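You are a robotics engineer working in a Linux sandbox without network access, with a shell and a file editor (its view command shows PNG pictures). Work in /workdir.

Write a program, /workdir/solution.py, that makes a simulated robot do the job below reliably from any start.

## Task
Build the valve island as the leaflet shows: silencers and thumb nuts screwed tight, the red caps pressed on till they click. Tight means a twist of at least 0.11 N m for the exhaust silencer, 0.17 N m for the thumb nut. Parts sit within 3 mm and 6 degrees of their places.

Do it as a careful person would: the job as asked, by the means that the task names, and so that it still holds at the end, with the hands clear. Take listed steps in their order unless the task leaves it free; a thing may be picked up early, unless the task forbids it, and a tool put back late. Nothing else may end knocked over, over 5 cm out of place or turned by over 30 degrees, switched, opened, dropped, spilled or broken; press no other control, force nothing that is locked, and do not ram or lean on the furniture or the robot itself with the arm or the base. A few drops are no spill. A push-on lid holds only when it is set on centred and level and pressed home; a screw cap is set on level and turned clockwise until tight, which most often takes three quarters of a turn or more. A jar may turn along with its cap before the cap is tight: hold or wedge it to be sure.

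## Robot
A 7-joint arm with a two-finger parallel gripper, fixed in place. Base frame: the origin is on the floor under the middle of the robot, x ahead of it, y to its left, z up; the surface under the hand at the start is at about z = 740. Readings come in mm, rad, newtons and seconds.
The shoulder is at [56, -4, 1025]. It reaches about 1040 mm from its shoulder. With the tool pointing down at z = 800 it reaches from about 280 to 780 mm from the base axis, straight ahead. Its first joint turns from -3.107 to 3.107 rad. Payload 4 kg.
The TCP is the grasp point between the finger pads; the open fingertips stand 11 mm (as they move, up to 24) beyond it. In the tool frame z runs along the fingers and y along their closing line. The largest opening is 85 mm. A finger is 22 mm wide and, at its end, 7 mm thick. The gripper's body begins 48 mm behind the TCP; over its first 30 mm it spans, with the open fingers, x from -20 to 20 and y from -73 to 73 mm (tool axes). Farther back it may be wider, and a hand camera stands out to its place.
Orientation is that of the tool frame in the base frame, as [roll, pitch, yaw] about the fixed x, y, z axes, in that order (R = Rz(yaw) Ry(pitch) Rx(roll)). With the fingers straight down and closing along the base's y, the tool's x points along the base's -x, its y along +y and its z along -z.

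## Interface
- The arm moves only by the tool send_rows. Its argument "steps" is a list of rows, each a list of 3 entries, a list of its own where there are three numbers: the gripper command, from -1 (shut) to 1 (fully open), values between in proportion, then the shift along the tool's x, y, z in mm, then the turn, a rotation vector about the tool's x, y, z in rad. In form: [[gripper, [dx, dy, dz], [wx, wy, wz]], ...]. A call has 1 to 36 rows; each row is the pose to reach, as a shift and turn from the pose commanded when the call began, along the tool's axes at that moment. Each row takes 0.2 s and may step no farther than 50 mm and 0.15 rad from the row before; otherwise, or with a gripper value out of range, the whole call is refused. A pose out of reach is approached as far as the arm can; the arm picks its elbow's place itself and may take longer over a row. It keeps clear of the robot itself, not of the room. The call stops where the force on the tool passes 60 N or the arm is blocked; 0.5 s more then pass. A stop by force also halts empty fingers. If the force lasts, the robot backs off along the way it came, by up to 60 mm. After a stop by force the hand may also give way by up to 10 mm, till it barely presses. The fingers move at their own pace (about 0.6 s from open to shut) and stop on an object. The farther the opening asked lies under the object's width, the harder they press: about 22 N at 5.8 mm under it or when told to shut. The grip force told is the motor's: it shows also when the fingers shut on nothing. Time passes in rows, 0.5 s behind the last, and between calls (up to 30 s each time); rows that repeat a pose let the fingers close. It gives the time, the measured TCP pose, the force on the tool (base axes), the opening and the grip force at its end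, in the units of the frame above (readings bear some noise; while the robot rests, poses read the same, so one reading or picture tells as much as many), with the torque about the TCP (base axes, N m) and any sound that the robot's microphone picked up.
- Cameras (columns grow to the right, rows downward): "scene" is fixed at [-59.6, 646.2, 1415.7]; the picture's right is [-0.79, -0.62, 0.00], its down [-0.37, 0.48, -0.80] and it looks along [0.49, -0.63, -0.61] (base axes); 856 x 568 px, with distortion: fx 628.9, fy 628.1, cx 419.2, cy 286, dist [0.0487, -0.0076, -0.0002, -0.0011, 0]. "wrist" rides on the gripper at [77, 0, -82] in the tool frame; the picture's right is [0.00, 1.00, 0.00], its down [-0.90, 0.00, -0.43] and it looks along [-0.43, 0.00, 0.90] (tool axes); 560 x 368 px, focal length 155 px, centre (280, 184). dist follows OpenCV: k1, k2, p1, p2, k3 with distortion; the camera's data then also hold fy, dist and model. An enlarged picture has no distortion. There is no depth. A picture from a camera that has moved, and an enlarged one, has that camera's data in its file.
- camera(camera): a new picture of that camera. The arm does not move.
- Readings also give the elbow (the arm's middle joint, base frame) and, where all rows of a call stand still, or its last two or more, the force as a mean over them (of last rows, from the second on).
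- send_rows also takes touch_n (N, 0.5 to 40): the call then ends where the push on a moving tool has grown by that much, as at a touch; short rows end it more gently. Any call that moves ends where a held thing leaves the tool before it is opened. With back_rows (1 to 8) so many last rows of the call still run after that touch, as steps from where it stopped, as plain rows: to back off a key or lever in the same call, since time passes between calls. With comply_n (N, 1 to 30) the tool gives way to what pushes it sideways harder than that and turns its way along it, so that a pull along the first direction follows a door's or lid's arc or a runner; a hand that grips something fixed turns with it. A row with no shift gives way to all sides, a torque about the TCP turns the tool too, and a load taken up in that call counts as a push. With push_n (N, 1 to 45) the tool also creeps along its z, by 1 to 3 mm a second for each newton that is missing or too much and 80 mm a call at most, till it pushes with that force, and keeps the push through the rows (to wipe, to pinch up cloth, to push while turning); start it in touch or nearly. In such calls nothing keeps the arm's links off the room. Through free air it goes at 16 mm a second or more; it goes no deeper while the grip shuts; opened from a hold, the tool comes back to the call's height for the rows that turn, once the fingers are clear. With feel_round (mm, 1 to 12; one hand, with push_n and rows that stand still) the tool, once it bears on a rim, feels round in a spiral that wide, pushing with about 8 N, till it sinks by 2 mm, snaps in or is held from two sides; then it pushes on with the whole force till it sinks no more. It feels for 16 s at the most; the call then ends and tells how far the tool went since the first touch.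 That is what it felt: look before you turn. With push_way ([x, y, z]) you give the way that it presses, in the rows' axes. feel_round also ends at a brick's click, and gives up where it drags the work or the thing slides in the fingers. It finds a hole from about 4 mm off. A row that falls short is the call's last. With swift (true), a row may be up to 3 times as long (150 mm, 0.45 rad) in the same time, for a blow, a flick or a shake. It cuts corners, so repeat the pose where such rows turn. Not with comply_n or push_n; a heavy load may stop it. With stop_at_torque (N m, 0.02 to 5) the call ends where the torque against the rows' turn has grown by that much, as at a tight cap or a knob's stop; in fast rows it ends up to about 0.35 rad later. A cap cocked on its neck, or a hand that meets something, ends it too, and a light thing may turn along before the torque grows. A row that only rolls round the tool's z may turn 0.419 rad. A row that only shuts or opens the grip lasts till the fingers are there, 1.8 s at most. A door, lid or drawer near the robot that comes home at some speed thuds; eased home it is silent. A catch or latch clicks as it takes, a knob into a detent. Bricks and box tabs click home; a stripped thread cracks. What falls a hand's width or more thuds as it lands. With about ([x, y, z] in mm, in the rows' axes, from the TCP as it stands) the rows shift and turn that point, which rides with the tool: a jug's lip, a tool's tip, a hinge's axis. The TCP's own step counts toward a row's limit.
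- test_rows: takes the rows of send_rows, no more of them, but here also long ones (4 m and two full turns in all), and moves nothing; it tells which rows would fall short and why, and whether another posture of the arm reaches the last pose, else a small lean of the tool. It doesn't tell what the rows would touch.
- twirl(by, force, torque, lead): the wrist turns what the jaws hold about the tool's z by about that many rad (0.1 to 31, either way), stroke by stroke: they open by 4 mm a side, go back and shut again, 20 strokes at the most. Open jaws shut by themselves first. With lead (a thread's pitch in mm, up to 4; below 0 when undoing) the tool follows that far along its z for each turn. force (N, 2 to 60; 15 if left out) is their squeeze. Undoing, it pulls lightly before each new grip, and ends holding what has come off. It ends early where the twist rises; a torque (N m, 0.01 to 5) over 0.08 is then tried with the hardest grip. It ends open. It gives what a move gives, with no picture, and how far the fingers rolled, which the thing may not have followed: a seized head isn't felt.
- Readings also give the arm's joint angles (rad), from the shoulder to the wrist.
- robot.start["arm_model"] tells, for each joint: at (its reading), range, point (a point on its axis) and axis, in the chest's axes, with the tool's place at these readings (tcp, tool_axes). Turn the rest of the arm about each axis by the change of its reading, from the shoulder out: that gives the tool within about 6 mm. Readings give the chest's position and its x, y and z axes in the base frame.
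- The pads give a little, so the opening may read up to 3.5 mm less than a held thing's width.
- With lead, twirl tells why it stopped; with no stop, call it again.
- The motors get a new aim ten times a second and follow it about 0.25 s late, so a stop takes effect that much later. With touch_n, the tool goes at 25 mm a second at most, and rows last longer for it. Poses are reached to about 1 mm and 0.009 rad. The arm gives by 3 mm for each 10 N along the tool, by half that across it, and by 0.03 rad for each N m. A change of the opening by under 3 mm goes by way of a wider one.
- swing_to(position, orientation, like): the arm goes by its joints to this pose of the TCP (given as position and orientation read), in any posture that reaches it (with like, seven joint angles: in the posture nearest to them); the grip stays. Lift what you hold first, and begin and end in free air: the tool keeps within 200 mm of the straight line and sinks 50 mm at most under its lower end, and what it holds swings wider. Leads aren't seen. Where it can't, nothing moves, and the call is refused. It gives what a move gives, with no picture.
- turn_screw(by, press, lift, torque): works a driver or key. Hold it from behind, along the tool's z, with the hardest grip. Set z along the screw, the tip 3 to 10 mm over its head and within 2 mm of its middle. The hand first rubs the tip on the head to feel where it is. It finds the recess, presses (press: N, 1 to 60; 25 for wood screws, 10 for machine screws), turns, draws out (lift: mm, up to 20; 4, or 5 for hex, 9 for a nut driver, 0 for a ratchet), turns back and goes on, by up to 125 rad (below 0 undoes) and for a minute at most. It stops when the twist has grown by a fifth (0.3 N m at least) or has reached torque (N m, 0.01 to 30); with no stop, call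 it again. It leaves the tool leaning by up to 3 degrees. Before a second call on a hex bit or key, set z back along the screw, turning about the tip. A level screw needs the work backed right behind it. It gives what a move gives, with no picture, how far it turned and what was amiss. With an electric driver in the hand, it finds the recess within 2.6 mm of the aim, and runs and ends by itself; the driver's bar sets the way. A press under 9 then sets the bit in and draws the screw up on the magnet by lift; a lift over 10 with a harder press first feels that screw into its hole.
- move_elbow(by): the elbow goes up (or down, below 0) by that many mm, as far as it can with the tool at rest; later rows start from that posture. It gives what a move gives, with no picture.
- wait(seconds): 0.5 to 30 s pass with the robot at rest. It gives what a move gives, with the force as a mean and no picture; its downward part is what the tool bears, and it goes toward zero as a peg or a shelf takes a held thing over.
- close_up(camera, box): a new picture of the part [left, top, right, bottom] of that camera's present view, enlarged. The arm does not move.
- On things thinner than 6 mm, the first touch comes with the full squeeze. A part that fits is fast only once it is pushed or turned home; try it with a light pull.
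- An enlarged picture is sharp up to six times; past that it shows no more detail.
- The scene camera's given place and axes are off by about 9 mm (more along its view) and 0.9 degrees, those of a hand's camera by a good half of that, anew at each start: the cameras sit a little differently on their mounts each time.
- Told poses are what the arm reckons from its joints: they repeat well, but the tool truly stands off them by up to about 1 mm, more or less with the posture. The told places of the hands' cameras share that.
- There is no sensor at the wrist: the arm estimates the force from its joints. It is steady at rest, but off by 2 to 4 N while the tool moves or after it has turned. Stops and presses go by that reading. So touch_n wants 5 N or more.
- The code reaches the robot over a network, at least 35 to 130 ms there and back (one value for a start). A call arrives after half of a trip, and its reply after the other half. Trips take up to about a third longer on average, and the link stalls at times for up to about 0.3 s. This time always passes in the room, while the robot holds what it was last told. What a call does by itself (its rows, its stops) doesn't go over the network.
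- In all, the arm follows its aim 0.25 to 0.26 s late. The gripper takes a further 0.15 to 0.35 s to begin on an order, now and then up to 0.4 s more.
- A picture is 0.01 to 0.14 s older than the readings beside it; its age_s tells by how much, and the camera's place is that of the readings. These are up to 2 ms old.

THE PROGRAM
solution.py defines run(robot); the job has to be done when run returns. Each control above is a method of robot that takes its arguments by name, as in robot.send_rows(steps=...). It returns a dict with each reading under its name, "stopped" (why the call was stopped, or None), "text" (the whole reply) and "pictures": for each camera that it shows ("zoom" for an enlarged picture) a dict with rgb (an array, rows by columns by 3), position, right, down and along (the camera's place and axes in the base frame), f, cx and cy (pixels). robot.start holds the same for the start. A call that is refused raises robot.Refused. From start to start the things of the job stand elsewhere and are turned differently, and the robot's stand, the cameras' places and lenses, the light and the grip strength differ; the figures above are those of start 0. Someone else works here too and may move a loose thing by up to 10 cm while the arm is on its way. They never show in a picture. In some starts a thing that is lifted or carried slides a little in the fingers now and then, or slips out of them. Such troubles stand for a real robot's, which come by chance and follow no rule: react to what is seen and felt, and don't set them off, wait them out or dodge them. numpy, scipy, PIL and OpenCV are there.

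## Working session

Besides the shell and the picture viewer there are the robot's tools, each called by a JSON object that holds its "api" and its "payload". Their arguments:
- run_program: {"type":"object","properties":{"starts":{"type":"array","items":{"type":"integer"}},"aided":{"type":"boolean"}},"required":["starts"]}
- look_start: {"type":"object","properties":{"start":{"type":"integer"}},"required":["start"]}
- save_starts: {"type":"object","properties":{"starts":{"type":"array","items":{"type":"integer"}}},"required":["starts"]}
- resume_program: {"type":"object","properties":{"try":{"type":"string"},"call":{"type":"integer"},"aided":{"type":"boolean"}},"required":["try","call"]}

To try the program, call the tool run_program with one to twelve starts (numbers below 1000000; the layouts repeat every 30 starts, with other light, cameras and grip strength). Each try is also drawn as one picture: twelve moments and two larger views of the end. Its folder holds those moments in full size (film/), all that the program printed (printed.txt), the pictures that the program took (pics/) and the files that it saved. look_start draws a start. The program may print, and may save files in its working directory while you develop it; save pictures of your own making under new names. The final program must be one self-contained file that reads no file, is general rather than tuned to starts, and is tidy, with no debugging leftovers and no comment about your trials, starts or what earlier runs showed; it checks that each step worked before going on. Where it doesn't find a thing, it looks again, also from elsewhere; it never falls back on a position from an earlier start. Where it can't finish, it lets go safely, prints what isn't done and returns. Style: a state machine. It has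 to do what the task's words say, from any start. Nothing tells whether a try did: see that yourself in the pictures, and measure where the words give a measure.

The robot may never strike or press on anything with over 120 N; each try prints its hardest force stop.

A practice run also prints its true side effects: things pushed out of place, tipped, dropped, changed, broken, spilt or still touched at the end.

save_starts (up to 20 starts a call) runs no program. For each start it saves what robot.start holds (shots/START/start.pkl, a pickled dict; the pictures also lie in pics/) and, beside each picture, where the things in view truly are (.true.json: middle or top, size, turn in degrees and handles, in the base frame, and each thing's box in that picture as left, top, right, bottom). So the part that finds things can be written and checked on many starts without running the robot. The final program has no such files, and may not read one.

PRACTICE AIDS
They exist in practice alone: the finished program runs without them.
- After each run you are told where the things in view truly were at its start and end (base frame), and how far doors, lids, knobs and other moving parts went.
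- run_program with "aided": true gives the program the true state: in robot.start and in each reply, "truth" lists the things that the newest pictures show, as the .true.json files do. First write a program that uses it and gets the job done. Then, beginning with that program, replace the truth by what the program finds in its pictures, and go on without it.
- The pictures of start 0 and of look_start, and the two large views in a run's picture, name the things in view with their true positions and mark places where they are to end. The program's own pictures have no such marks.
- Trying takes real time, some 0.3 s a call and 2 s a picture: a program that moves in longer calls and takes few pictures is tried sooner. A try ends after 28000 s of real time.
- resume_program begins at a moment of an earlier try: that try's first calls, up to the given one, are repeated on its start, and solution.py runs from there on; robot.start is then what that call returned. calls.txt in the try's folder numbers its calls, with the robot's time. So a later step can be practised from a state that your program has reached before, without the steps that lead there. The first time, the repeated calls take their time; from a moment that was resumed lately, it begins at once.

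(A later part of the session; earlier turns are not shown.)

{"api": "run_program", "payload": {"starts": [0,5,6,7,8,9,10,11,12,13,14,15], "aided": true}}

```text
start 0: the program ran to its end; ended at 50 s after 49 calls; force stops 0; side effects: none; picture: runs/010_start0/film.png
truly, at the start (base frame, mm): green air valve middle [286.0, 63.0, 771.0], turned 58.0 degrees; solenoid coil middle [583.0, 130.0, 756.0], turned 28.0 degrees; green air valve middle [533.0, 179.0, 775.0], turned -114.0 degrees; solenoid coil middle [552.0, 409.0, 752.0], turned -54.0 degrees; orange air valve middle [412.0, 207.0, 775.0], turned 79.0 degrees; solenoid coil middle [582.0, 14.0, 752.0], turned 86.0 degrees; orange air valve middle [355.0, -7.0, 771.0], turned -43.0 degrees; solenoid coil middle [326.0, 382.0, 752.0], turned -115.0 degrees; blanking block middle [392.0, -499.0, 754.0], turned 6.0 degrees; clamp bar middle [508.0, -410.0, 760.0], turned -59.0 degrees; coil cap middle [611.0, 202.0, 750.0], turned -82.0 degrees; coil cap middle [610.0, 249.0, 750.0], turned 105.0 degrees; coil cap middle [759.0, 137.0, 746.0], turned 176.0 degrees; coil cap middle [627.0, 383.0, 746.0], turned -83.0 degrees; exhaust silencer middle [618.0, -243.0, 761.0], turned -159.0 degrees; thumb nut middle [482.0, -617.0, 749.0], turned -120.0 degrees
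truly, at the end (base frame, mm): green air valve middle [286.0, 63.0, 771.0], turned 58.0 degrees; solenoid coil middle [583.0, 130.0, 756.0], turned 28.0 degrees; green air valve middle [533.0, 179.0, 775.0], turned -114.0 degrees; solenoid coil middle [552.0, 409.0, 752.0], turned -54.0 degrees; orange air valve middle [412.0, 207.0, 775.0], turned 79.0 degrees; solenoid coil middle [582.0, 14.0, 752.0], turned 86.0 degrees; orange air valve middle [355.0, -7.0, 771.0], turned -43.0 degrees; solenoid coil middle [326.0, 382.0, 752.0], turned -115.0 degrees; blanking block middle [392.0, -499.0, 754.0], turned 6.0 degrees; clamp bar middle [508.0, -410.0, 760.0], turned -59.0 degrees; coil cap middle [611.0, 202.0, 750.0], turned -82.0 degrees; coil cap middle [610.0, 249.0, 750.0], turned 105.0 degrees; coil cap middle [759.0, 137.0, 746.0], turned 176.0 degrees; coil cap middle [627.0, 383.0, 746.0], turned -83.0 degrees; exhaust silencer middle [618.0, -243.0, 761.0], turned -159.0 degrees; thumb nut middle [482.0, -617.0, 749.0], turned -120.0 degrees
begin 80.32228565216064
end 138.8790204524994 58.556737422943115 49.9

start 5: the program ran to its end; ended at 62 s after 66 calls; force stops 0; side effects: none; picture: runs/010_start5/film.png
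truly, at the start (base frame, mm): green air valve middle [608.0, 1.0, 771.0], turned -108.0 degrees; solenoid coil middle [587.0, -54.0, 752.0], turned -118.0 degrees; green air valve middle [555.0, 137.0, 775.0], turned -10.0 degrees; solenoid coil middle [640.0, 165.0, 752.0], turned 75.0 degrees; orange air valve middle [361.0, -178.0, 771.0], turned -147.0 degrees; solenoid coil middle [436.0, 133.0, 756.0], turned -9.0 degrees; orange air valve middle [287.0, 254.0, 771.0], turned 35.0 degrees; solenoid coil middle [650.0, 60.0, 752.0], turned 42.0 degrees; blanking block middle [473.0, -345.0, 754.0], turned 148.0 degrees; clamp bar middle [571.0, -426.0, 760.0], turned -80.0 degrees; coil cap middle [653.0, 211.0, 746.0], turned 99.0 degrees; coil cap middle [295.0, -30.0, 746.0], turned -5.0 degrees; coil cap middle [497.0, 382.0, 746.0], turned 163.0 degrees; coil cap middle [520.0, 287.0, 750.0], turned -93.0 degrees; exhaust silencer middle [567.0, -137.0, 761.0], turned 41.0 degrees; thumb nut middle [327.0, -355.0, 749.0], turned -145.0 degrees
truly, at the end (base frame, mm): green air valve middle [608.0, 1.0, 771.0], turned -108.0 degrees; solenoid coil middle [587.0, -54.0, 752.0], turned -118.0 degrees; green air valve middle [555.0, 137.0, 775.0], turned -10.0 degrees; solenoid coil middle [640.0, 165.0, 752.0], turned 75.0 degrees; orange air valve middle [361.0, -178.0, 771.0], turned -147.0 degrees; solenoid coil middle [436.0, 133.0, 756.0], turned -9.0 degrees; orange air valve middle [287.0, 254.0, 771.0], turned 35.0 degrees; solenoid coil middle [650.0, 60.0, 752.0], turned 42.0 degrees; blanking block middle [473.0, -345.0, 754.0], turned 148.0 degrees; clamp bar middle [571.0, -426.0, 760.0], turned -80.0 degrees; coil cap middle [653.0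, 211.0, 746.0], turned 99.0 degrees; coil cap middle [295.0, -30.0, 746.0], turned -5.0 degrees; coil cap middle [497.0, 382.0, 746.0], turned 163.0 degrees; coil cap middle [520.0, 287.0, 750.0], turned -93.0 degrees; exhaust silencer middle [567.0, -137.0, 761.0], turned 41.0 degrees; thumb nut middle [327.0, -355.0, 749.0], turned -145.0 degrees
begin 102.72090101242065
end 174.93369889259338 72.21280145645142 62.0

start 6: the program ran to its end; ended at 55 s after 59 calls; force stops 0; side effects: none; picture: runs/010_start6/film.png
truly, at the start (base frame, mm): green air valve middle [349.0, 235.0, 771.0], turned -170.0 degrees; solenoid coil middle [49.0, 539.0, 752.0], turned -62.0 degrees; green air valve middle [118.0, 592.0, 750.0], turned 0.0 degrees; solenoid coil middle [62.0, 371.0, 752.0], turned 121.0 degrees; orange air valve middle [135.0, 480.0, 775.0], turned 128.0 degrees; solenoid coil middle [211.0, 693.0, 752.0], turned -166.0 degrees; orange air valve middle [283.0, 181.0, 771.0], turned -137.0 degrees; solenoid coil middle [423.0, 671.0, 752.0], turned 10.0 degrees; blanking block middle [652.0, 79.0, 754.0], turned 83.0 degrees; clamp bar middle [737.0, 125.0, 760.0], turned -63.0 degrees; coil cap middle [511.0, 423.0, 746.0], turned -82.0 degrees; coil cap middle [499.0, 356.0, 746.0], turned -105.0 degrees; coil cap middle [303.0, 657.0, 746.0], turned -129.0 degrees; coil cap middle [237.0, 468.0, 750.0], turned -166.0 degrees; exhaust silencer middle [648.0, 247.0, 761.0], turned 38.0 degrees; thumb nut middle [841.0, -34.0, 749.0], turned 134.0 degrees
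truly, at the end (base frame, mm): green air valve middle [349.0, 235.0, 771.0], turned -170.0 degrees; solenoid coil middle [49.0, 539.0, 752.0], turned -62.0 degrees; green air valve middle [118.0, 592.0, 750.0], turned 0.0 degrees; solenoid coil middle [62.0, 371.0, 752.0], turned 121.0 degrees; orange air valve middle [135.0, 480.0, 775.0], turned 128.0 degrees; solenoid coil middle [211.0, 693.0, 752.0], turned -166.0 degrees; orange air valve middle [283.0, 181.0, 771.0], turned -137.0 degrees; solenoid coil middle [423.0, 671.0, 752.0], turned 10.0 degrees; blanking block middle [652.0, 79.0, 754.0], turned 83.0 degrees; clamp bar middle [737.0, 125.0, 760.0], turned -63.0 degrees; coil cap middle [511.0, 423.0, 746.0], turned -82.0 degrees; coil cap middle [499.0, 356.0, 746.0], turned -105.0 degrees; coil cap middle [303.0, 657.0, 746.0], turned -129.0 degrees; coil cap middle [237.0, 468.0, 750.0], turned -166.0 degrees; exhaust silencer middle [648.0, 247.0, 761.0], turned 38.0 degrees; thumb nut middle [841.0, -34.0, 749.0], turned 134.0 degrees
begin 98.76606345176697
end 165.7919511795044 67.02589106559753 54.5

start 7: the program ran to its end; ended at 60 s after 59 calls; force stops 0; side effects: none; picture: runs/010_start7/film.png
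truly, at the start (base frame, mm): green air valve middle [246.0, 511.0, 775.0], turned 43.0 degrees; solenoid coil middle [571.0, 505.0, 752.0], turned 124.0 degrees; green air valve middle [297.0, 365.0, 771.0], turned 109.0 degrees; solenoid coil middle [223.0, 441.0, 756.0], turned -105.0 degrees; orange air valve middle [253.0, 304.0, 771.0], turned -78.0 degrees; solenoid coil middle [269.0, 665.0, 756.0], turned 145.0 degrees; orange air valve middle [86.0, 652.0, 771.0], turned -57.0 degrees; solenoid coil middle [612.0, 281.0, 752.0], turned 39.0 degrees; blanking block middle [666.0, 274.0, 754.0], turned -41.0 degrees; clamp bar middle [782.0, 119.0, 760.0], turned -33.0 degrees; coil cap middle [225.0, 600.0, 750.0], turned 3.0 degrees; coil cap middle [152.0, 385.0, 746.0], turned 13.0 degrees; coil cap middle [384.0, 312.0, 746.0], turned 147.0 degrees; coil cap middle [106.0, 532.0, 750.0], turned -122.0 degrees; exhaust silencer middle [486.0, 175.0, 761.0], turned -143.0 degrees; thumb nut middle [523.0, 425.0, 749.0], turned -108.0 degrees
truly, at the end (base frame, mm): green air valve middle [246.0, 511.0, 775.0], turned 43.0 degrees; solenoid coil middle [571.0, 505.0, 752.0], turned 124.0 degrees; green air valve middle [297.0, 365.0, 771.0], turned 109.0 degrees; solenoid coil middle [223.0, 441.0, 756.0], turned -105.0 degrees; orange air valve middle [253.0, 304.0, 771.0], turned -78.0 degrees; solenoid coil middle [269.0, 665.0, 756.0], turned 145.0 degrees; orange air valve middle [86.0, 652.0, 771.0], turned -57.0 degrees; solenoid coil middle [612.0, 281.0, 752.0], turned 39.0 degrees; blanking block middle [666.0, 274.0, 754.0], turned -41.0 degrees; clamp bar middle [782.0, 119.0, 760.0], turned -33.0 degrees; coil cap middle [225.0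, 600.0, 750.0], turned 3.0 degrees; coil cap middle [152.0, 385.0, 746.0], turned 13.0 degrees; coil cap middle [384.0, 312.0, 746.0], turned 147.0 degrees; coil cap middle [106.0, 532.0, 750.0], turned -122.0 degrees; exhaust silencer middle [486.0, 175.0, 761.0], turned -143.0 degrees; thumb nut middle [523.0, 425.0, 749.0], turned -108.0 degrees
begin 125.47364377975464
end 193.12690114974976 67.65325951576233 60.0

start 8: the program ran to its end; ended at 51 s after 55 calls; force stops 0; side effects: none; picture: runs/010_start8/film.png
truly, at the start (base frame, mm): green air valve middle [263.0, 291.0, 771.0], turned -132.0 degrees; solenoid coil middle [315.0, 501.0, 756.0], turned 179.0 degrees; green air valve middle [171.0, 363.0, 771.0], turned 9.0 degrees; solenoid coil middle [300.0, 321.0, 752.0], turned 123.0 degrees; orange air valve middle [414.0, 673.0, 771.0], turned -53.0 degrees; solenoid coil middle [62.0, 489.0, 752.0], turned 47.0 degrees; orange air valve middle [334.0, 255.0, 771.0], turned 87.0 degrees; solenoid coil middle [490.0, 439.0, 752.0], turned -115.0 degrees; blanking block middle [583.0, -20.0, 754.0], turned -122.0 degrees; clamp bar middle [811.0, 132.0, 760.0], turned -37.0 degrees; coil cap middle [297.0, 398.0, 746.0], turned -138.0 degrees; coil cap middle [157.0, 484.0, 750.0], turned -4.0 degrees; coil cap middle [482.0, 197.0, 746.0], turned 26.0 degrees; coil cap middle [171.0, 528.0, 750.0], turned -178.0 degrees; exhaust silencer middle [664.0, 169.0, 761.0], turned -123.0 degrees; thumb nut middle [779.0, -39.0, 749.0], turned -173.0 degrees
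truly, at the end (base frame, mm): green air valve middle [263.0, 291.0, 771.0], turned -132.0 degrees; solenoid coil middle [315.0, 501.0, 756.0], turned 179.0 degrees; green air valve middle [171.0, 363.0, 771.0], turned 9.0 degrees; solenoid coil middle [300.0, 321.0, 752.0], turned 123.0 degrees; orange air valve middle [414.0, 673.0, 771.0], turned -53.0 degrees; solenoid coil middle [62.0, 489.0, 752.0], turned 47.0 degrees; orange air valve middle [334.0, 255.0, 771.0], turned 87.0 degrees; solenoid coil middle [490.0, 439.0, 752.0], turned -115.0 degrees; blanking block middle [583.0, -20.0, 754.0], turned -122.0 degrees; clamp bar middle [811.0, 132.0, 760.0], turned -37.0 degrees; coil cap middle [297.0, 398.0, 746.0], turned -138.0 degrees; coil cap middle [157.0, 484.0, 750.0], turned -4.0 degrees; coil cap middle [482.0, 197.0, 746.0], turned 26.0 degrees; coil cap middle [171.0, 528.0, 750.0], turned -178.0 degrees; exhaust silencer middle [664.0, 169.0, 761.0], turned -123.0 degrees; thumb nut middle [779.0, -39.0, 749.0], turned -173.0 degrees
begin 101.48057556152344
end 162.80697631835938 61.32640290260315 51.0

start 9: the program ran to its end; ended at 63 s after 62 calls; force stops 0; side effects: none; picture: runs/010_start9/film.png
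truly, at the start (base frame, mm): green air valve middle [610.0, 39.0, 771.0], turned -60.0 degrees; solenoid coil middle [570.0, 231.0, 756.0], turned 120.0 degrees; green air valve middle [395.0, 45.0, 771.0], turned -5.0 degrees; solenoid coil middle [598.0, 415.0, 756.0], turned -44.0 degrees; orange air valve middle [376.0, 511.0, 771.0], turned 69.0 degrees; solenoid coil middle [340.0, 56.0, 752.0], turned -109.0 degrees; orange air valve middle [679.0, 52.0, 771.0], turned 131.0 degrees; solenoid coil middle [402.0, -106.0, 752.0], turned 150.0 degrees; blanking block middle [328.0, -160.0, 754.0], turned -2.0 degrees; clamp bar middle [702.0, -285.0, 760.0], turned -94.0 degrees; coil cap middle [700.0, 320.0, 746.0], turned 20.0 degrees; coil cap middle [413.0, 99.0, 746.0], turned 95.0 degrees; coil cap middle [600.0, 494.0, 746.0], turned 175.0 degrees; coil cap middle [407.0, 326.0, 750.0], turned -176.0 degrees; exhaust silencer middle [587.0, -213.0, 761.0], turned -30.0 degrees; thumb nut middle [499.0, -449.0, 749.0], turned 138.0 degrees
truly, at the end (base frame, mm): green air valve middle [610.0, 39.0, 771.0], turned -60.0 degrees; solenoid coil middle [570.0, 231.0, 756.0], turned 120.0 degrees; green air valve middle [395.0, 45.0, 771.0], turned -5.0 degrees; solenoid coil middle [598.0, 415.0, 756.0], turned -44.0 degrees; orange air valve middle [376.0, 511.0, 771.0], turned 69.0 degrees; solenoid coil middle [340.0, 56.0, 752.0], turned -109.0 degrees; orange air valve middle [679.0, 52.0, 771.0], turned 131.0 degrees; blanking block middle [328.0, -160.0, 754.0], turned -2.0 degrees; clamp bar middle [702.0, -285.0, 760.0], turned -94.0 degrees; coil cap middle [700.0, 320.0, 746.0], turned 20.0 degrees; coil cap middle [600.0, 494.0, 746.0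], turned 175.0 degrees; exhaust silencer middle [431.0, -393.0, 761.0], turned 63.0 degrees; thumb nut middle [379.0, -172.0, 749.0], turned -176.0 degrees; valve tray middle [520.0, 325.0, 745.0], turned -90.0 degrees
begin 99.56730484962463
end 170.47900104522705 70.91169905662537 62.8

start 10: the program ran to its end; ended at 62 s after 66 calls; force stops 0; side effects: none; picture: runs/010_start10/film.png
truly, at the start (base frame, mm): green air valve middle [116.0, 835.0, 771.0], turned -75.0 degrees; solenoid coil middle [65.0, 576.0, 756.0], turned -156.0 degrees; green air valve middle [258.0, 298.0, 771.0], turned 0.0 degrees; solenoid coil middle [83.0, 628.0, 756.0], turned -98.0 degrees; orange air valve middle [219.0, 370.0, 771.0], turned 154.0 degrees; solenoid coil middle [142.0, 544.0, 756.0], turned -110.0 degrees; orange air valve middle [348.0, 227.0, 771.0], turned 171.0 degrees; solenoid coil middle [-63.0, 630.0, 752.0], turned 47.0 degrees; blanking block middle [564.0, 147.0, 754.0], turned -60.0 degrees; clamp bar middle [635.0, 219.0, 760.0], turned -71.0 degrees; coil cap middle [368.0, 512.0, 746.0], turned -75.0 degrees; coil cap middle [76.0, 377.0, 746.0], turned -61.0 degrees; coil cap middle [174.0, 677.0, 750.0], turned 106.0 degrees; coil cap middle [210.0, 558.0, 750.0], turned 81.0 degrees; exhaust silencer middle [511.0, 177.0, 761.0], turned 57.0 degrees; thumb nut middle [496.0, 373.0, 749.0], turned 25.0 degrees
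truly, at the end (base frame, mm): green air valve middle [116.0, 835.0, 771.0], turned -75.0 degrees; solenoid coil middle [65.0, 576.0, 756.0], turned -156.0 degrees; green air valve middle [258.0, 298.0, 771.0], turned 0.0 degrees; solenoid coil middle [83.0, 628.0, 756.0], turned -98.0 degrees; orange air valve middle [219.0, 370.0, 771.0], turned 154.0 degrees; solenoid coil middle [142.0, 544.0, 756.0], turned -110.0 degrees; orange air valve middle [348.0, 227.0, 771.0], turned 171.0 degrees; solenoid coil middle [-63.0, 630.0, 752.0], turned 47.0 degrees; blanking block middle [564.0, 147.0, 754.0], turned -60.0 degrees; clamp bar middle [635.0, 219.0, 760.0], turned -71.0 degrees; coil cap middle [368.0, 512.0, 746.0], turned -75.0 degrees; coil cap middle [76.0, 377.0, 746.0], turned -61.0 degrees; coil cap middle [174.0, 677.0, 750.0], turned 106.0 degrees; coil cap middle [210.0, 558.0, 750.0], turned 81.0 degrees; exhaust silencer middle [511.0, 177.0, 761.0], turned 57.0 degrees; thumb nut middle [496.0, 373.0, 749.0], turned 25.0 degrees
begin 124.281813621521
end 195.19795608520508 70.91614484786987 61.6

start 11: the program ran to its end; ended at 62 s after 62 calls; force stops 0; side effects: none; picture: runs/010_start11/film.png
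truly, at the start (base frame, mm): green air valve middle [324.0, 55.0, 771.0], turned 166.0 degrees; solenoid coil middle [341.0, 305.0, 756.0], turned -138.0 degrees; green air valve middle [510.0, 298.0, 775.0], turned 111.0 degrees; solenoid coil middle [589.0, 113.0, 752.0], turned 49.0 degrees; orange air valve middle [432.0, 291.0, 775.0], turned 93.0 degrees; solenoid coil middle [660.0, 312.0, 752.0], turned 1.0 degrees; orange air valve middle [301.0, 194.0, 771.0], turned -10.0 degrees; solenoid coil middle [387.0, 342.0, 756.0], turned -150.0 degrees; blanking block middle [450.0, -406.0, 754.0], turned -27.0 degrees; clamp bar middle [668.0, -331.0, 760.0], turned -102.0 degrees; coil cap middle [419.0, 517.0, 746.0], turned 115.0 degrees; coil cap middle [561.0, 69.0, 746.0], turned -89.0 degrees; coil cap middle [474.0, 521.0, 746.0], turned 13.0 degrees; coil cap middle [553.0, 174.0, 746.0], turned 133.0 degrees; exhaust silencer middle [566.0, -221.0, 761.0], turned -5.0 degrees; thumb nut middle [388.0, -39.0, 749.0], turned 175.0 degrees
truly, at the end (base frame, mm): green air valve middle [324.0, 55.0, 771.0], turned 166.0 degrees; solenoid coil middle [341.0, 305.0, 756.0], turned -138.0 degrees; green air valve middle [510.0, 298.0, 775.0], turned 111.0 degrees; solenoid coil middle [589.0, 113.0, 752.0], turned 49.0 degrees; orange air valve middle [432.0, 291.0, 775.0], turned 93.0 degrees; solenoid coil middle [660.0, 312.0, 752.0], turned 1.0 degrees; orange air valve middle [301.0, 194.0, 771.0], turned -10.0 degrees; solenoid coil middle [387.0, 342.0, 756.0], turned -150.0 degrees; blanking block middle [450.0, -406.0, 754.0], turned -27.0 degrees; clamp bar middle [668.0, -331.0, 760.0], turned -102.0 degrees; coil cap middle [419.0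, 517.0, 746.0], turned 115.0 degrees; coil cap middle [561.0, 69.0, 746.0], turned -89.0 degrees; coil cap middle [474.0, 521.0, 746.0], turned 13.0 degrees; coil cap middle [553.0, 174.0, 746.0], turned 133.0 degrees; exhaust silencer middle [566.0, -221.0, 761.0], turned -5.0 degrees; thumb nut middle [388.0, -39.0, 749.0], turned 175.0 degrees
begin 127.46785807609558
end 195.80949068069458 68.34163498878479 61.5

start 12: the program ran to its end; ended at 47 s after 50 calls; force stops 0; side effects: none; picture: runs/010_start12/film.png
truly, at the start (base frame, mm): green air valve middle [304.0, 591.0, 775.0], turned 90.0 degrees; solenoid coil middle [357.0, 506.0, 756.0], turned -59.0 degrees; green air valve middle [135.0, 648.0, 771.0], turned 17.0 degrees; solenoid coil middle [570.0, 446.0, 752.0], turned -4.0 degrees; orange air valve middle [463.0, 276.0, 771.0], turned -1.0 degrees; solenoid coil middle [193.0, 700.0, 752.0], turned 5.0 degrees; orange air valve middle [663.0, 386.0, 771.0], turned -112.0 degrees; solenoid coil middle [500.0, 526.0, 752.0], turned -132.0 degrees; blanking block middle [761.0, 95.0, 754.0], turned -169.0 degrees; clamp bar middle [848.0, 141.0, 760.0], turned -20.0 degrees; coil cap middle [663.0, 492.0, 746.0], turned -176.0 degrees; coil cap middle [328.0, 339.0, 746.0], turned 132.0 degrees; coil cap middle [465.0, 687.0, 746.0], turned 103.0 degrees; coil cap middle [416.0, 211.0, 746.0], turned -97.0 degrees; exhaust silencer middle [742.0, 264.0, 761.0], turned -1.0 degrees; thumb nut middle [503.0, 125.0, 749.0], turned 155.0 degrees
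truly, at the end (base frame, mm): green air valve middle [304.0, 591.0, 775.0], turned 90.0 degrees; solenoid coil middle [357.0, 506.0, 756.0], turned -59.0 degrees; green air valve middle [135.0, 648.0, 771.0], turned 17.0 degrees; solenoid coil middle [570.0, 446.0, 752.0], turned -4.0 degrees; orange air valve middle [463.0, 276.0, 771.0], turned -1.0 degrees; solenoid coil middle [193.0, 700.0, 752.0], turned 5.0 degrees; orange air valve middle [663.0, 386.0, 771.0], turned -112.0 degrees; solenoid coil middle [500.0, 526.0, 752.0], turned -132.0 degrees; blanking block middle [761.0, 95.0, 754.0], turned -169.0 degrees; clamp bar middle [848.0, 141.0, 760.0], turned -20.0 degrees; coil cap middle [663.0, 492.0, 746.0], turned -176.0 degrees; coil cap middle [328.0, 339.0, 746.0], turned 132.0 degrees; coil cap middle [465.0, 687.0, 746.0], turned 103.0 degrees; coil cap middle [416.0, 211.0, 746.0], turned -97.0 degrees; exhaust silencer middle [742.0, 264.0, 761.0], turned -1.0 degrees; thumb nut middle [503.0, 125.0, 749.0], turned 155.0 degrees
begin 77.45200109481812
end 136.00030660629272 58.54830765724182 47.5

start 13: the program ran to its end; ended at 63 s after 61 calls; force stops 0; side effects: none; picture: runs/010_start13/film.png
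truly, at the start (base frame, mm): green air valve middle [363.0, 735.0, 771.0], turned -57.0 degrees; solenoid coil middle [215.0, 397.0, 752.0], turned 47.0 degrees; green air valve middle [137.0, 634.0, 775.0], turned 50.0 degrees; solenoid coil middle [235.0, 322.0, 752.0], turned 172.0 degrees; orange air valve middle [368.0, 513.0, 771.0], turned 67.0 degrees; solenoid coil middle [-74.0, 560.0, 752.0], turned 132.0 degrees; orange air valve middle [-91.0, 662.0, 771.0], turned -161.0 degrees; solenoid coil middle [291.0, 296.0, 752.0], turned -146.0 degrees; blanking block middle [577.0, -64.0, 754.0], turned 52.0 degrees; clamp bar middle [664.0, 135.0, 760.0], turned -69.0 degrees; coil cap middle [298.0, 539.0, 746.0], turned -109.0 degrees; coil cap middle [155.0, 308.0, 746.0], turned -157.0 degrees; coil cap middle [145.0, 723.0, 750.0], turned 52.0 degrees; coil cap middle [-40.0, 512.0, 746.0], turned -105.0 degrees; exhaust silencer middle [658.0, 300.0, 761.0], turned 28.0 degrees; thumb nut middle [283.0, 207.0, 749.0], turned 0.0 degrees
truly, at the end (base frame, mm): green air valve middle [363.0, 735.0, 771.0], turned -57.0 degrees; solenoid coil middle [215.0, 397.0, 752.0], turned 47.0 degrees; green air valve middle [137.0, 634.0, 775.0], turned 50.0 degrees; solenoid coil middle [235.0, 322.0, 752.0], turned 172.0 degrees; orange air valve middle [368.0, 513.0, 771.0], turned 67.0 degrees; solenoid coil middle [-74.0, 560.0, 752.0], turned 132.0 degrees; orange air valve middle [-91.0, 662.0, 771.0], turned -161.0 degrees; solenoid coil middle [291.0, 296.0, 752.0], turned -146.0 degrees; blanking block middle [577.0, -64.0, 754.0], turned 52.0 degrees; clamp bar middle [664.0, 135.0, 760.0], turned -69.0 degrees; coil cap middle [298.0,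 539.0, 746.0], turned -109.0 degrees; coil cap middle [155.0, 308.0, 746.0], turned -157.0 degrees; coil cap middle [145.0, 723.0, 750.0], turned 52.0 degrees; coil cap middle [-40.0, 512.0, 746.0], turned -105.0 degrees; exhaust silencer middle [658.0, 300.0, 761.0], turned 28.0 degrees; thumb nut middle [283.0, 207.0, 749.0], turned 0.0 degrees
begin 127.08151912689209
end 195.88142848014832 68.79991173744202 62.5

start 14: the program ran to its end; ended at 55 s after 60 calls; force stops 0; side effects: none; picture: runs/010_start14/film.png
truly, at the start (base frame, mm): green air valve middle [40.0, 625.0, 771.0], turned 82.0 degrees; solenoid coil middle [362.0, 458.0, 752.0], turned 137.0 degrees; green air valve middle [293.0, 548.0, 775.0], turned 164.0 degrees; solenoid coil middle [137.0, 462.0, 756.0], turned 86.0 degrees; orange air valve middle [461.0, 442.0, 771.0], turned 31.0 degrees; solenoid coil middle [82.0, 508.0, 756.0], turned -65.0 degrees; orange air valve middle [320.0, 176.0, 771.0], turned -170.0 degrees; solenoid coil middle [337.0, 290.0, 752.0], turned -116.0 degrees; blanking block middle [621.0, 251.0, 754.0], turned -144.0 degrees; clamp bar middle [792.0, 143.0, 760.0], turned -78.0 degrees; coil cap middle [290.0, 281.0, 746.0], turned -43.0 degrees; coil cap middle [117.0, 661.0, 746.0], turned -15.0 degrees; coil cap middle [175.0, 438.0, 750.0], turned 30.0 degrees; coil cap middle [407.0, 473.0, 746.0], turned -143.0 degrees; exhaust silencer middle [226.0, 302.0, 761.0], turned -157.0 degrees; thumb nut middle [542.0, 280.0, 749.0], turned -26.0 degrees
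truly, at the end (base frame, mm): green air valve middle [40.0, 625.0, 771.0], turned 82.0 degrees; solenoid coil middle [362.0, 458.0, 752.0], turned 137.0 degrees; green air valve middle [293.0, 548.0, 775.0], turned 164.0 degrees; solenoid coil middle [137.0, 462.0, 756.0], turned 86.0 degrees; orange air valve middle [461.0, 442.0, 771.0], turned 31.0 degrees; solenoid coil middle [82.0, 508.0, 756.0], turned -65.0 degrees; orange air valve middle [320.0, 176.0, 771.0], turned -170.0 degrees; solenoid coil middle [337.0, 290.0, 752.0], turned -116.0 degrees; blanking block middle [621.0, 251.0, 754.0], turned -144.0 degrees; clamp bar middle [792.0, 143.0, 760.0], turned -78.0 degrees; coil cap middle [290.0, 281.0, 746.0], turned -43.0 degrees; coil cap middle [117.0, 661.0, 746.0], turned -15.0 degrees; coil cap middle [175.0, 438.0, 750.0], turned 30.0 degrees; coil cap middle [407.0, 473.0, 746.0], turned -143.0 degrees; exhaust silencer middle [226.0, 302.0, 761.0], turned -157.0 degrees; thumb nut middle [542.0, 280.0, 749.0], turned -26.0 degrees
begin 76.22932505607605
end 145.59462547302246 69.36530232429504 55.3

start 15: the program ran to its end; ended at 62 s after 60 calls; force stops 0; side effects: none; picture: runs/010_start15/film.png
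truly, at the start (base frame, mm): green air valve middle [233.0, 693.0, 775.0], turned -114.0 degrees; solenoid coil middle [236.0, 619.0, 756.0], turned 93.0 degrees; green air valve middle [330.0, 399.0, 771.0], turned 66.0 degrees; solenoid coil middle [439.0, 564.0, 752.0], turned -13.0 degrees; orange air valve middle [101.0, 738.0, 771.0], turned -122.0 degrees; solenoid coil middle [173.0, 620.0, 756.0], turned -80.0 degrees; orange air valve middle [239.0, 395.0, 771.0], turned 127.0 degrees; solenoid coil middle [270.0, 732.0, 756.0], turned 152.0 degrees; blanking block middle [617.0, 67.0, 754.0], turned -27.0 degrees; clamp bar middle [700.0, 294.0, 760.0], turned -38.0 degrees; coil cap middle [133.0, 636.0, 750.0], turned 32.0 degrees; coil cap middle [67.0, 703.0, 746.0], turned 146.0 degrees; coil cap middle [169.0, 479.0, 746.0], turned 163.0 degrees; coil cap middle [11.0, 589.0, 746.0], turned 10.0 degrees; exhaust silencer middle [723.0, 90.0, 761.0], turned -152.0 degrees; thumb nut middle [509.0, 522.0, 749.0], turned 92.0 degrees
truly, at the end (base frame, mm): green air valve middle [233.0, 693.0, 775.0], turned -114.0 degrees; solenoid coil middle [236.0, 619.0, 756.0], turned 93.0 degrees; green air valve middle [330.0, 399.0, 771.0], turned 66.0 degrees; solenoid coil middle [439.0, 564.0, 752.0], turned -13.0 degrees; orange air valve middle [101.0, 738.0, 771.0], turned -122.0 degrees; solenoid coil middle [173.0, 620.0, 756.0], turned -80.0 degrees; orange air valve middle [239.0, 395.0, 771.0], turned 127.0 degrees; solenoid coil middle [270.0, 732.0, 756.0], turned 152.0 degrees; blanking block middle [617.0, 67.0, 754.0], turned -27.0 degrees; clamp bar middle [700.0, 294.0, 760.0], turned -38.0 degrees; coil cap middle [133.0, 636.0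, 750.0], turned 32.0 degrees; coil cap middle [67.0, 703.0, 746.0], turned 146.0 degrees; coil cap middle [169.0, 479.0, 746.0], turned 163.0 degrees; coil cap middle [11.0, 589.0, 746.0], turned 10.0 degrees; exhaust silencer middle [723.0, 90.0, 761.0], turned -152.0 degrees; thumb nut middle [509.0, 522.0, 749.0], turned 92.0 degrees
begin 79.24105191230774
end 151.20358991622925 71.96254062652588 61.7
```

```bash
cd /workdir; grep -h -E "begin|^end" runs/010_start*/printed.txt | paste - -
```

```text
begin 80.32228565216064	end 138.8790204524994 58.556737422943115 49.9
begin 124.281813621521	end 195.19795608520508 70.91614484786987 61.6
begin 127.46785807609558	end 195.80949068069458 68.34163498878479 61.5
begin 77.45200109481812	end 136.00030660629272 58.54830765724182 47.5
begin 127.08151912689209	end 195.88142848014832 68.79991173744202 62.5
begin 76.22932505607605	end 145.59462547302246 69.36530232429504 55.3
begin 79.24105191230774	end 151.20358991622925 71.96254062652588 61.7
begin 102.72090101242065	end 174.93369889259338 72.21280145645142 62.0
begin 98.76606345176697	end 165.7919511795044 67.02589106559753 54.5
begin 125.47364377975464	end 193.12690114974976 67.65325951576233 60.0
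begin 101.48057556152344	end 162.80697631835938 61.32640290260315 51.0
begin 99.56730484962463	end 170.47900104522705 70.91169905662537 62.8
```

```bash
cd /workdir; cat > tmp/data.py <<'E'
import pickle,glob,json,numpy as np,cv2
np.set_printoptions(precision=2,suppress=True,linewidth=200)
def load(s): return pickle.load(open((glob.glob(f'runs/010_start{s}/log.pkl')+glob.glob(f'runs/009_start{s}/log.pkl'))[0],'rb'))
def truth(s): return json.load(open(glob.glob(f'shots/{s}/pics/*wrist*.true.json')[0]))['things']
def save(ims,f='tmp/a.png',cols=3):
    h=max(i.shape[0] for i in ims);w=max(i.shape[1] for i in ims); M=np.zeros((h*((len(ims)+cols-1)//cols),w*cols,3),np.uint8)
    for k,i in enumerate(ims):
        if i.ndim==2: i=np.dstack([i]*3)
        M[k//cols*h:k//cols*h+i.shape[0],k%cols*w:k%cols*w+i.shape[1]]=np.clip(i,0,255)
    cv2.imwrite(f,M[...,::-1])
E
python - <<'E'
exec(open('tmp/data.py').read())
L=load(12); print([(t,p['rgb'].shape) for t,p,g in L][:12])
save([cv2.resize(p['rgb'],(560,368),interpolation=cv2.INTER_AREA) for t,p,g in L[7:16]+[L[2],L[4],L[6]]])
E
```

```text
[('start', (368, 560, 3)), ('scene', (568, 856, 3)), ('cal', (368, 560, 3)), ('cal', (368, 560, 3)), ('cal', (368, 560, 3)), ('cal', (368, 560, 3)), ('cal', (368, 560, 3)), ('wide', (368, 560, 3)), ('tile', (368, 560, 3)), ('tile', (368, 560, 3)), ('wide', (368, 560, 3)), ('tile', (368, 560, 3))]
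```

View /workdir/tmp/a.png

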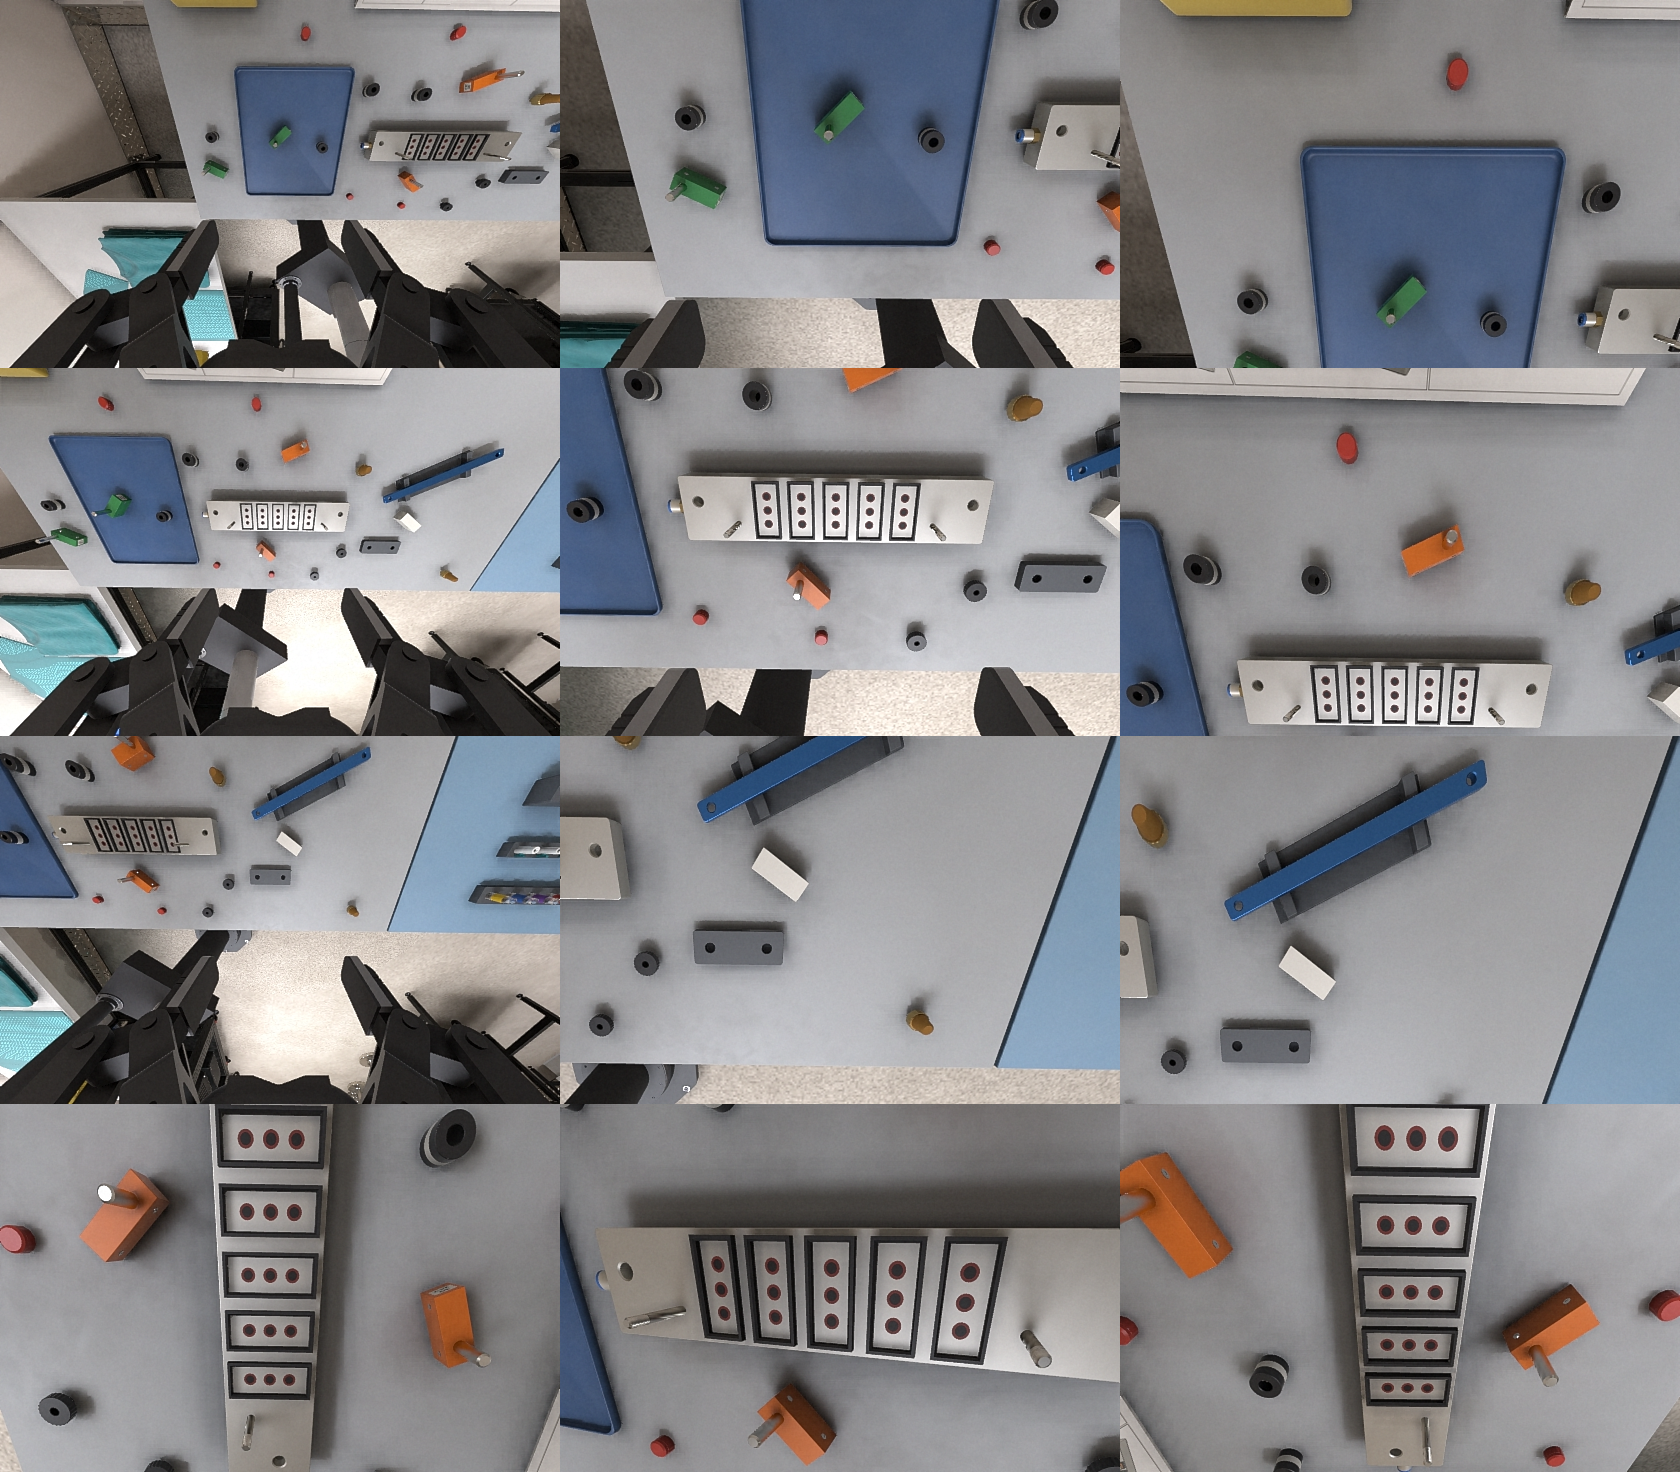

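```bash
cd /workdir; python - <<'E'
exec(open('tmp/data.py').read())
L=pickle.load(open('runs/005_start0/log.pkl','rb'))
ims=[]
for tag in ('block','valve','nut','sil','coil','cap'):
    ims+=[cv2.resize(l[2]['rgb'][:,60:500],None,fx=.8,fy=.8,interpolation=cv2.INTER_AREA) for l in L[:-1] if l[3]==tag]
save([255*(i/255.)**.75 for i in ims],cols=4)
for s in (0,3,7,12):
    out=[]
    for t,p,g in load(s)[2:16]:
        px=p['rgb'][:200].reshape(-1,3).astype(float); k=(px.max(1)-px.min(1)<.25*px.max(1))&(px[:,1]>70); m=np.median(px[k],0); out.append('%d/%.2f/%.2f'%(m[1],m[0]/m[1],m[2]/m[1]))
    print(s,*out)
E
```

```text
0 137/1.03/0.91 140/1.03/0.93 115/1.05/0.90 106/1.06/0.90 125/1.04/0.91 143/1.04/0.90 134/1.04/0.92 118/1.05/0.90 147/1.01/0.93 136/1.04/0.92 128/1.03/0.91 151/0.99/0.96 144/0.99/0.93 140/1.03/0.93
3 134/1.10/0.90 133/1.10/0.90 123/1.10/0.89 125/1.10/0.90 129/1.10/0.90 127/1.10/0.91 130/1.09/0.92 121/1.11/0.88 140/1.09/0.91 135/1.09/0.90 131/1.10/0.90 140/1.08/0.93 139/1.09/0.91 144/1.09/0.90
7 147/1.01/0.95 133/1.02/0.95 137/1.02/0.92 119/1.02/0.92 130/1.02/0.93 145/1.04/0.92 124/1.02/0.94 119/1.03/0.92 154/1.00/0.95 131/1.02/0.94 136/1.02/0.94 163/0.99/0.98 136/0.99/0.96 139/1.01/0.95
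12 137/1.01/1.01 162/1.01/1.01 124/1.01/0.99 136/1.03/0.99 146/1.01/1.01 134/1.03/0.99 145/1.01/1.01 135/1.01/0.99 171/1.01/1.02 158/1.01/1.02 149/1.01/1.01 155/1.00/1.01 157/1.01/1.01 147/1.01/1.01
```

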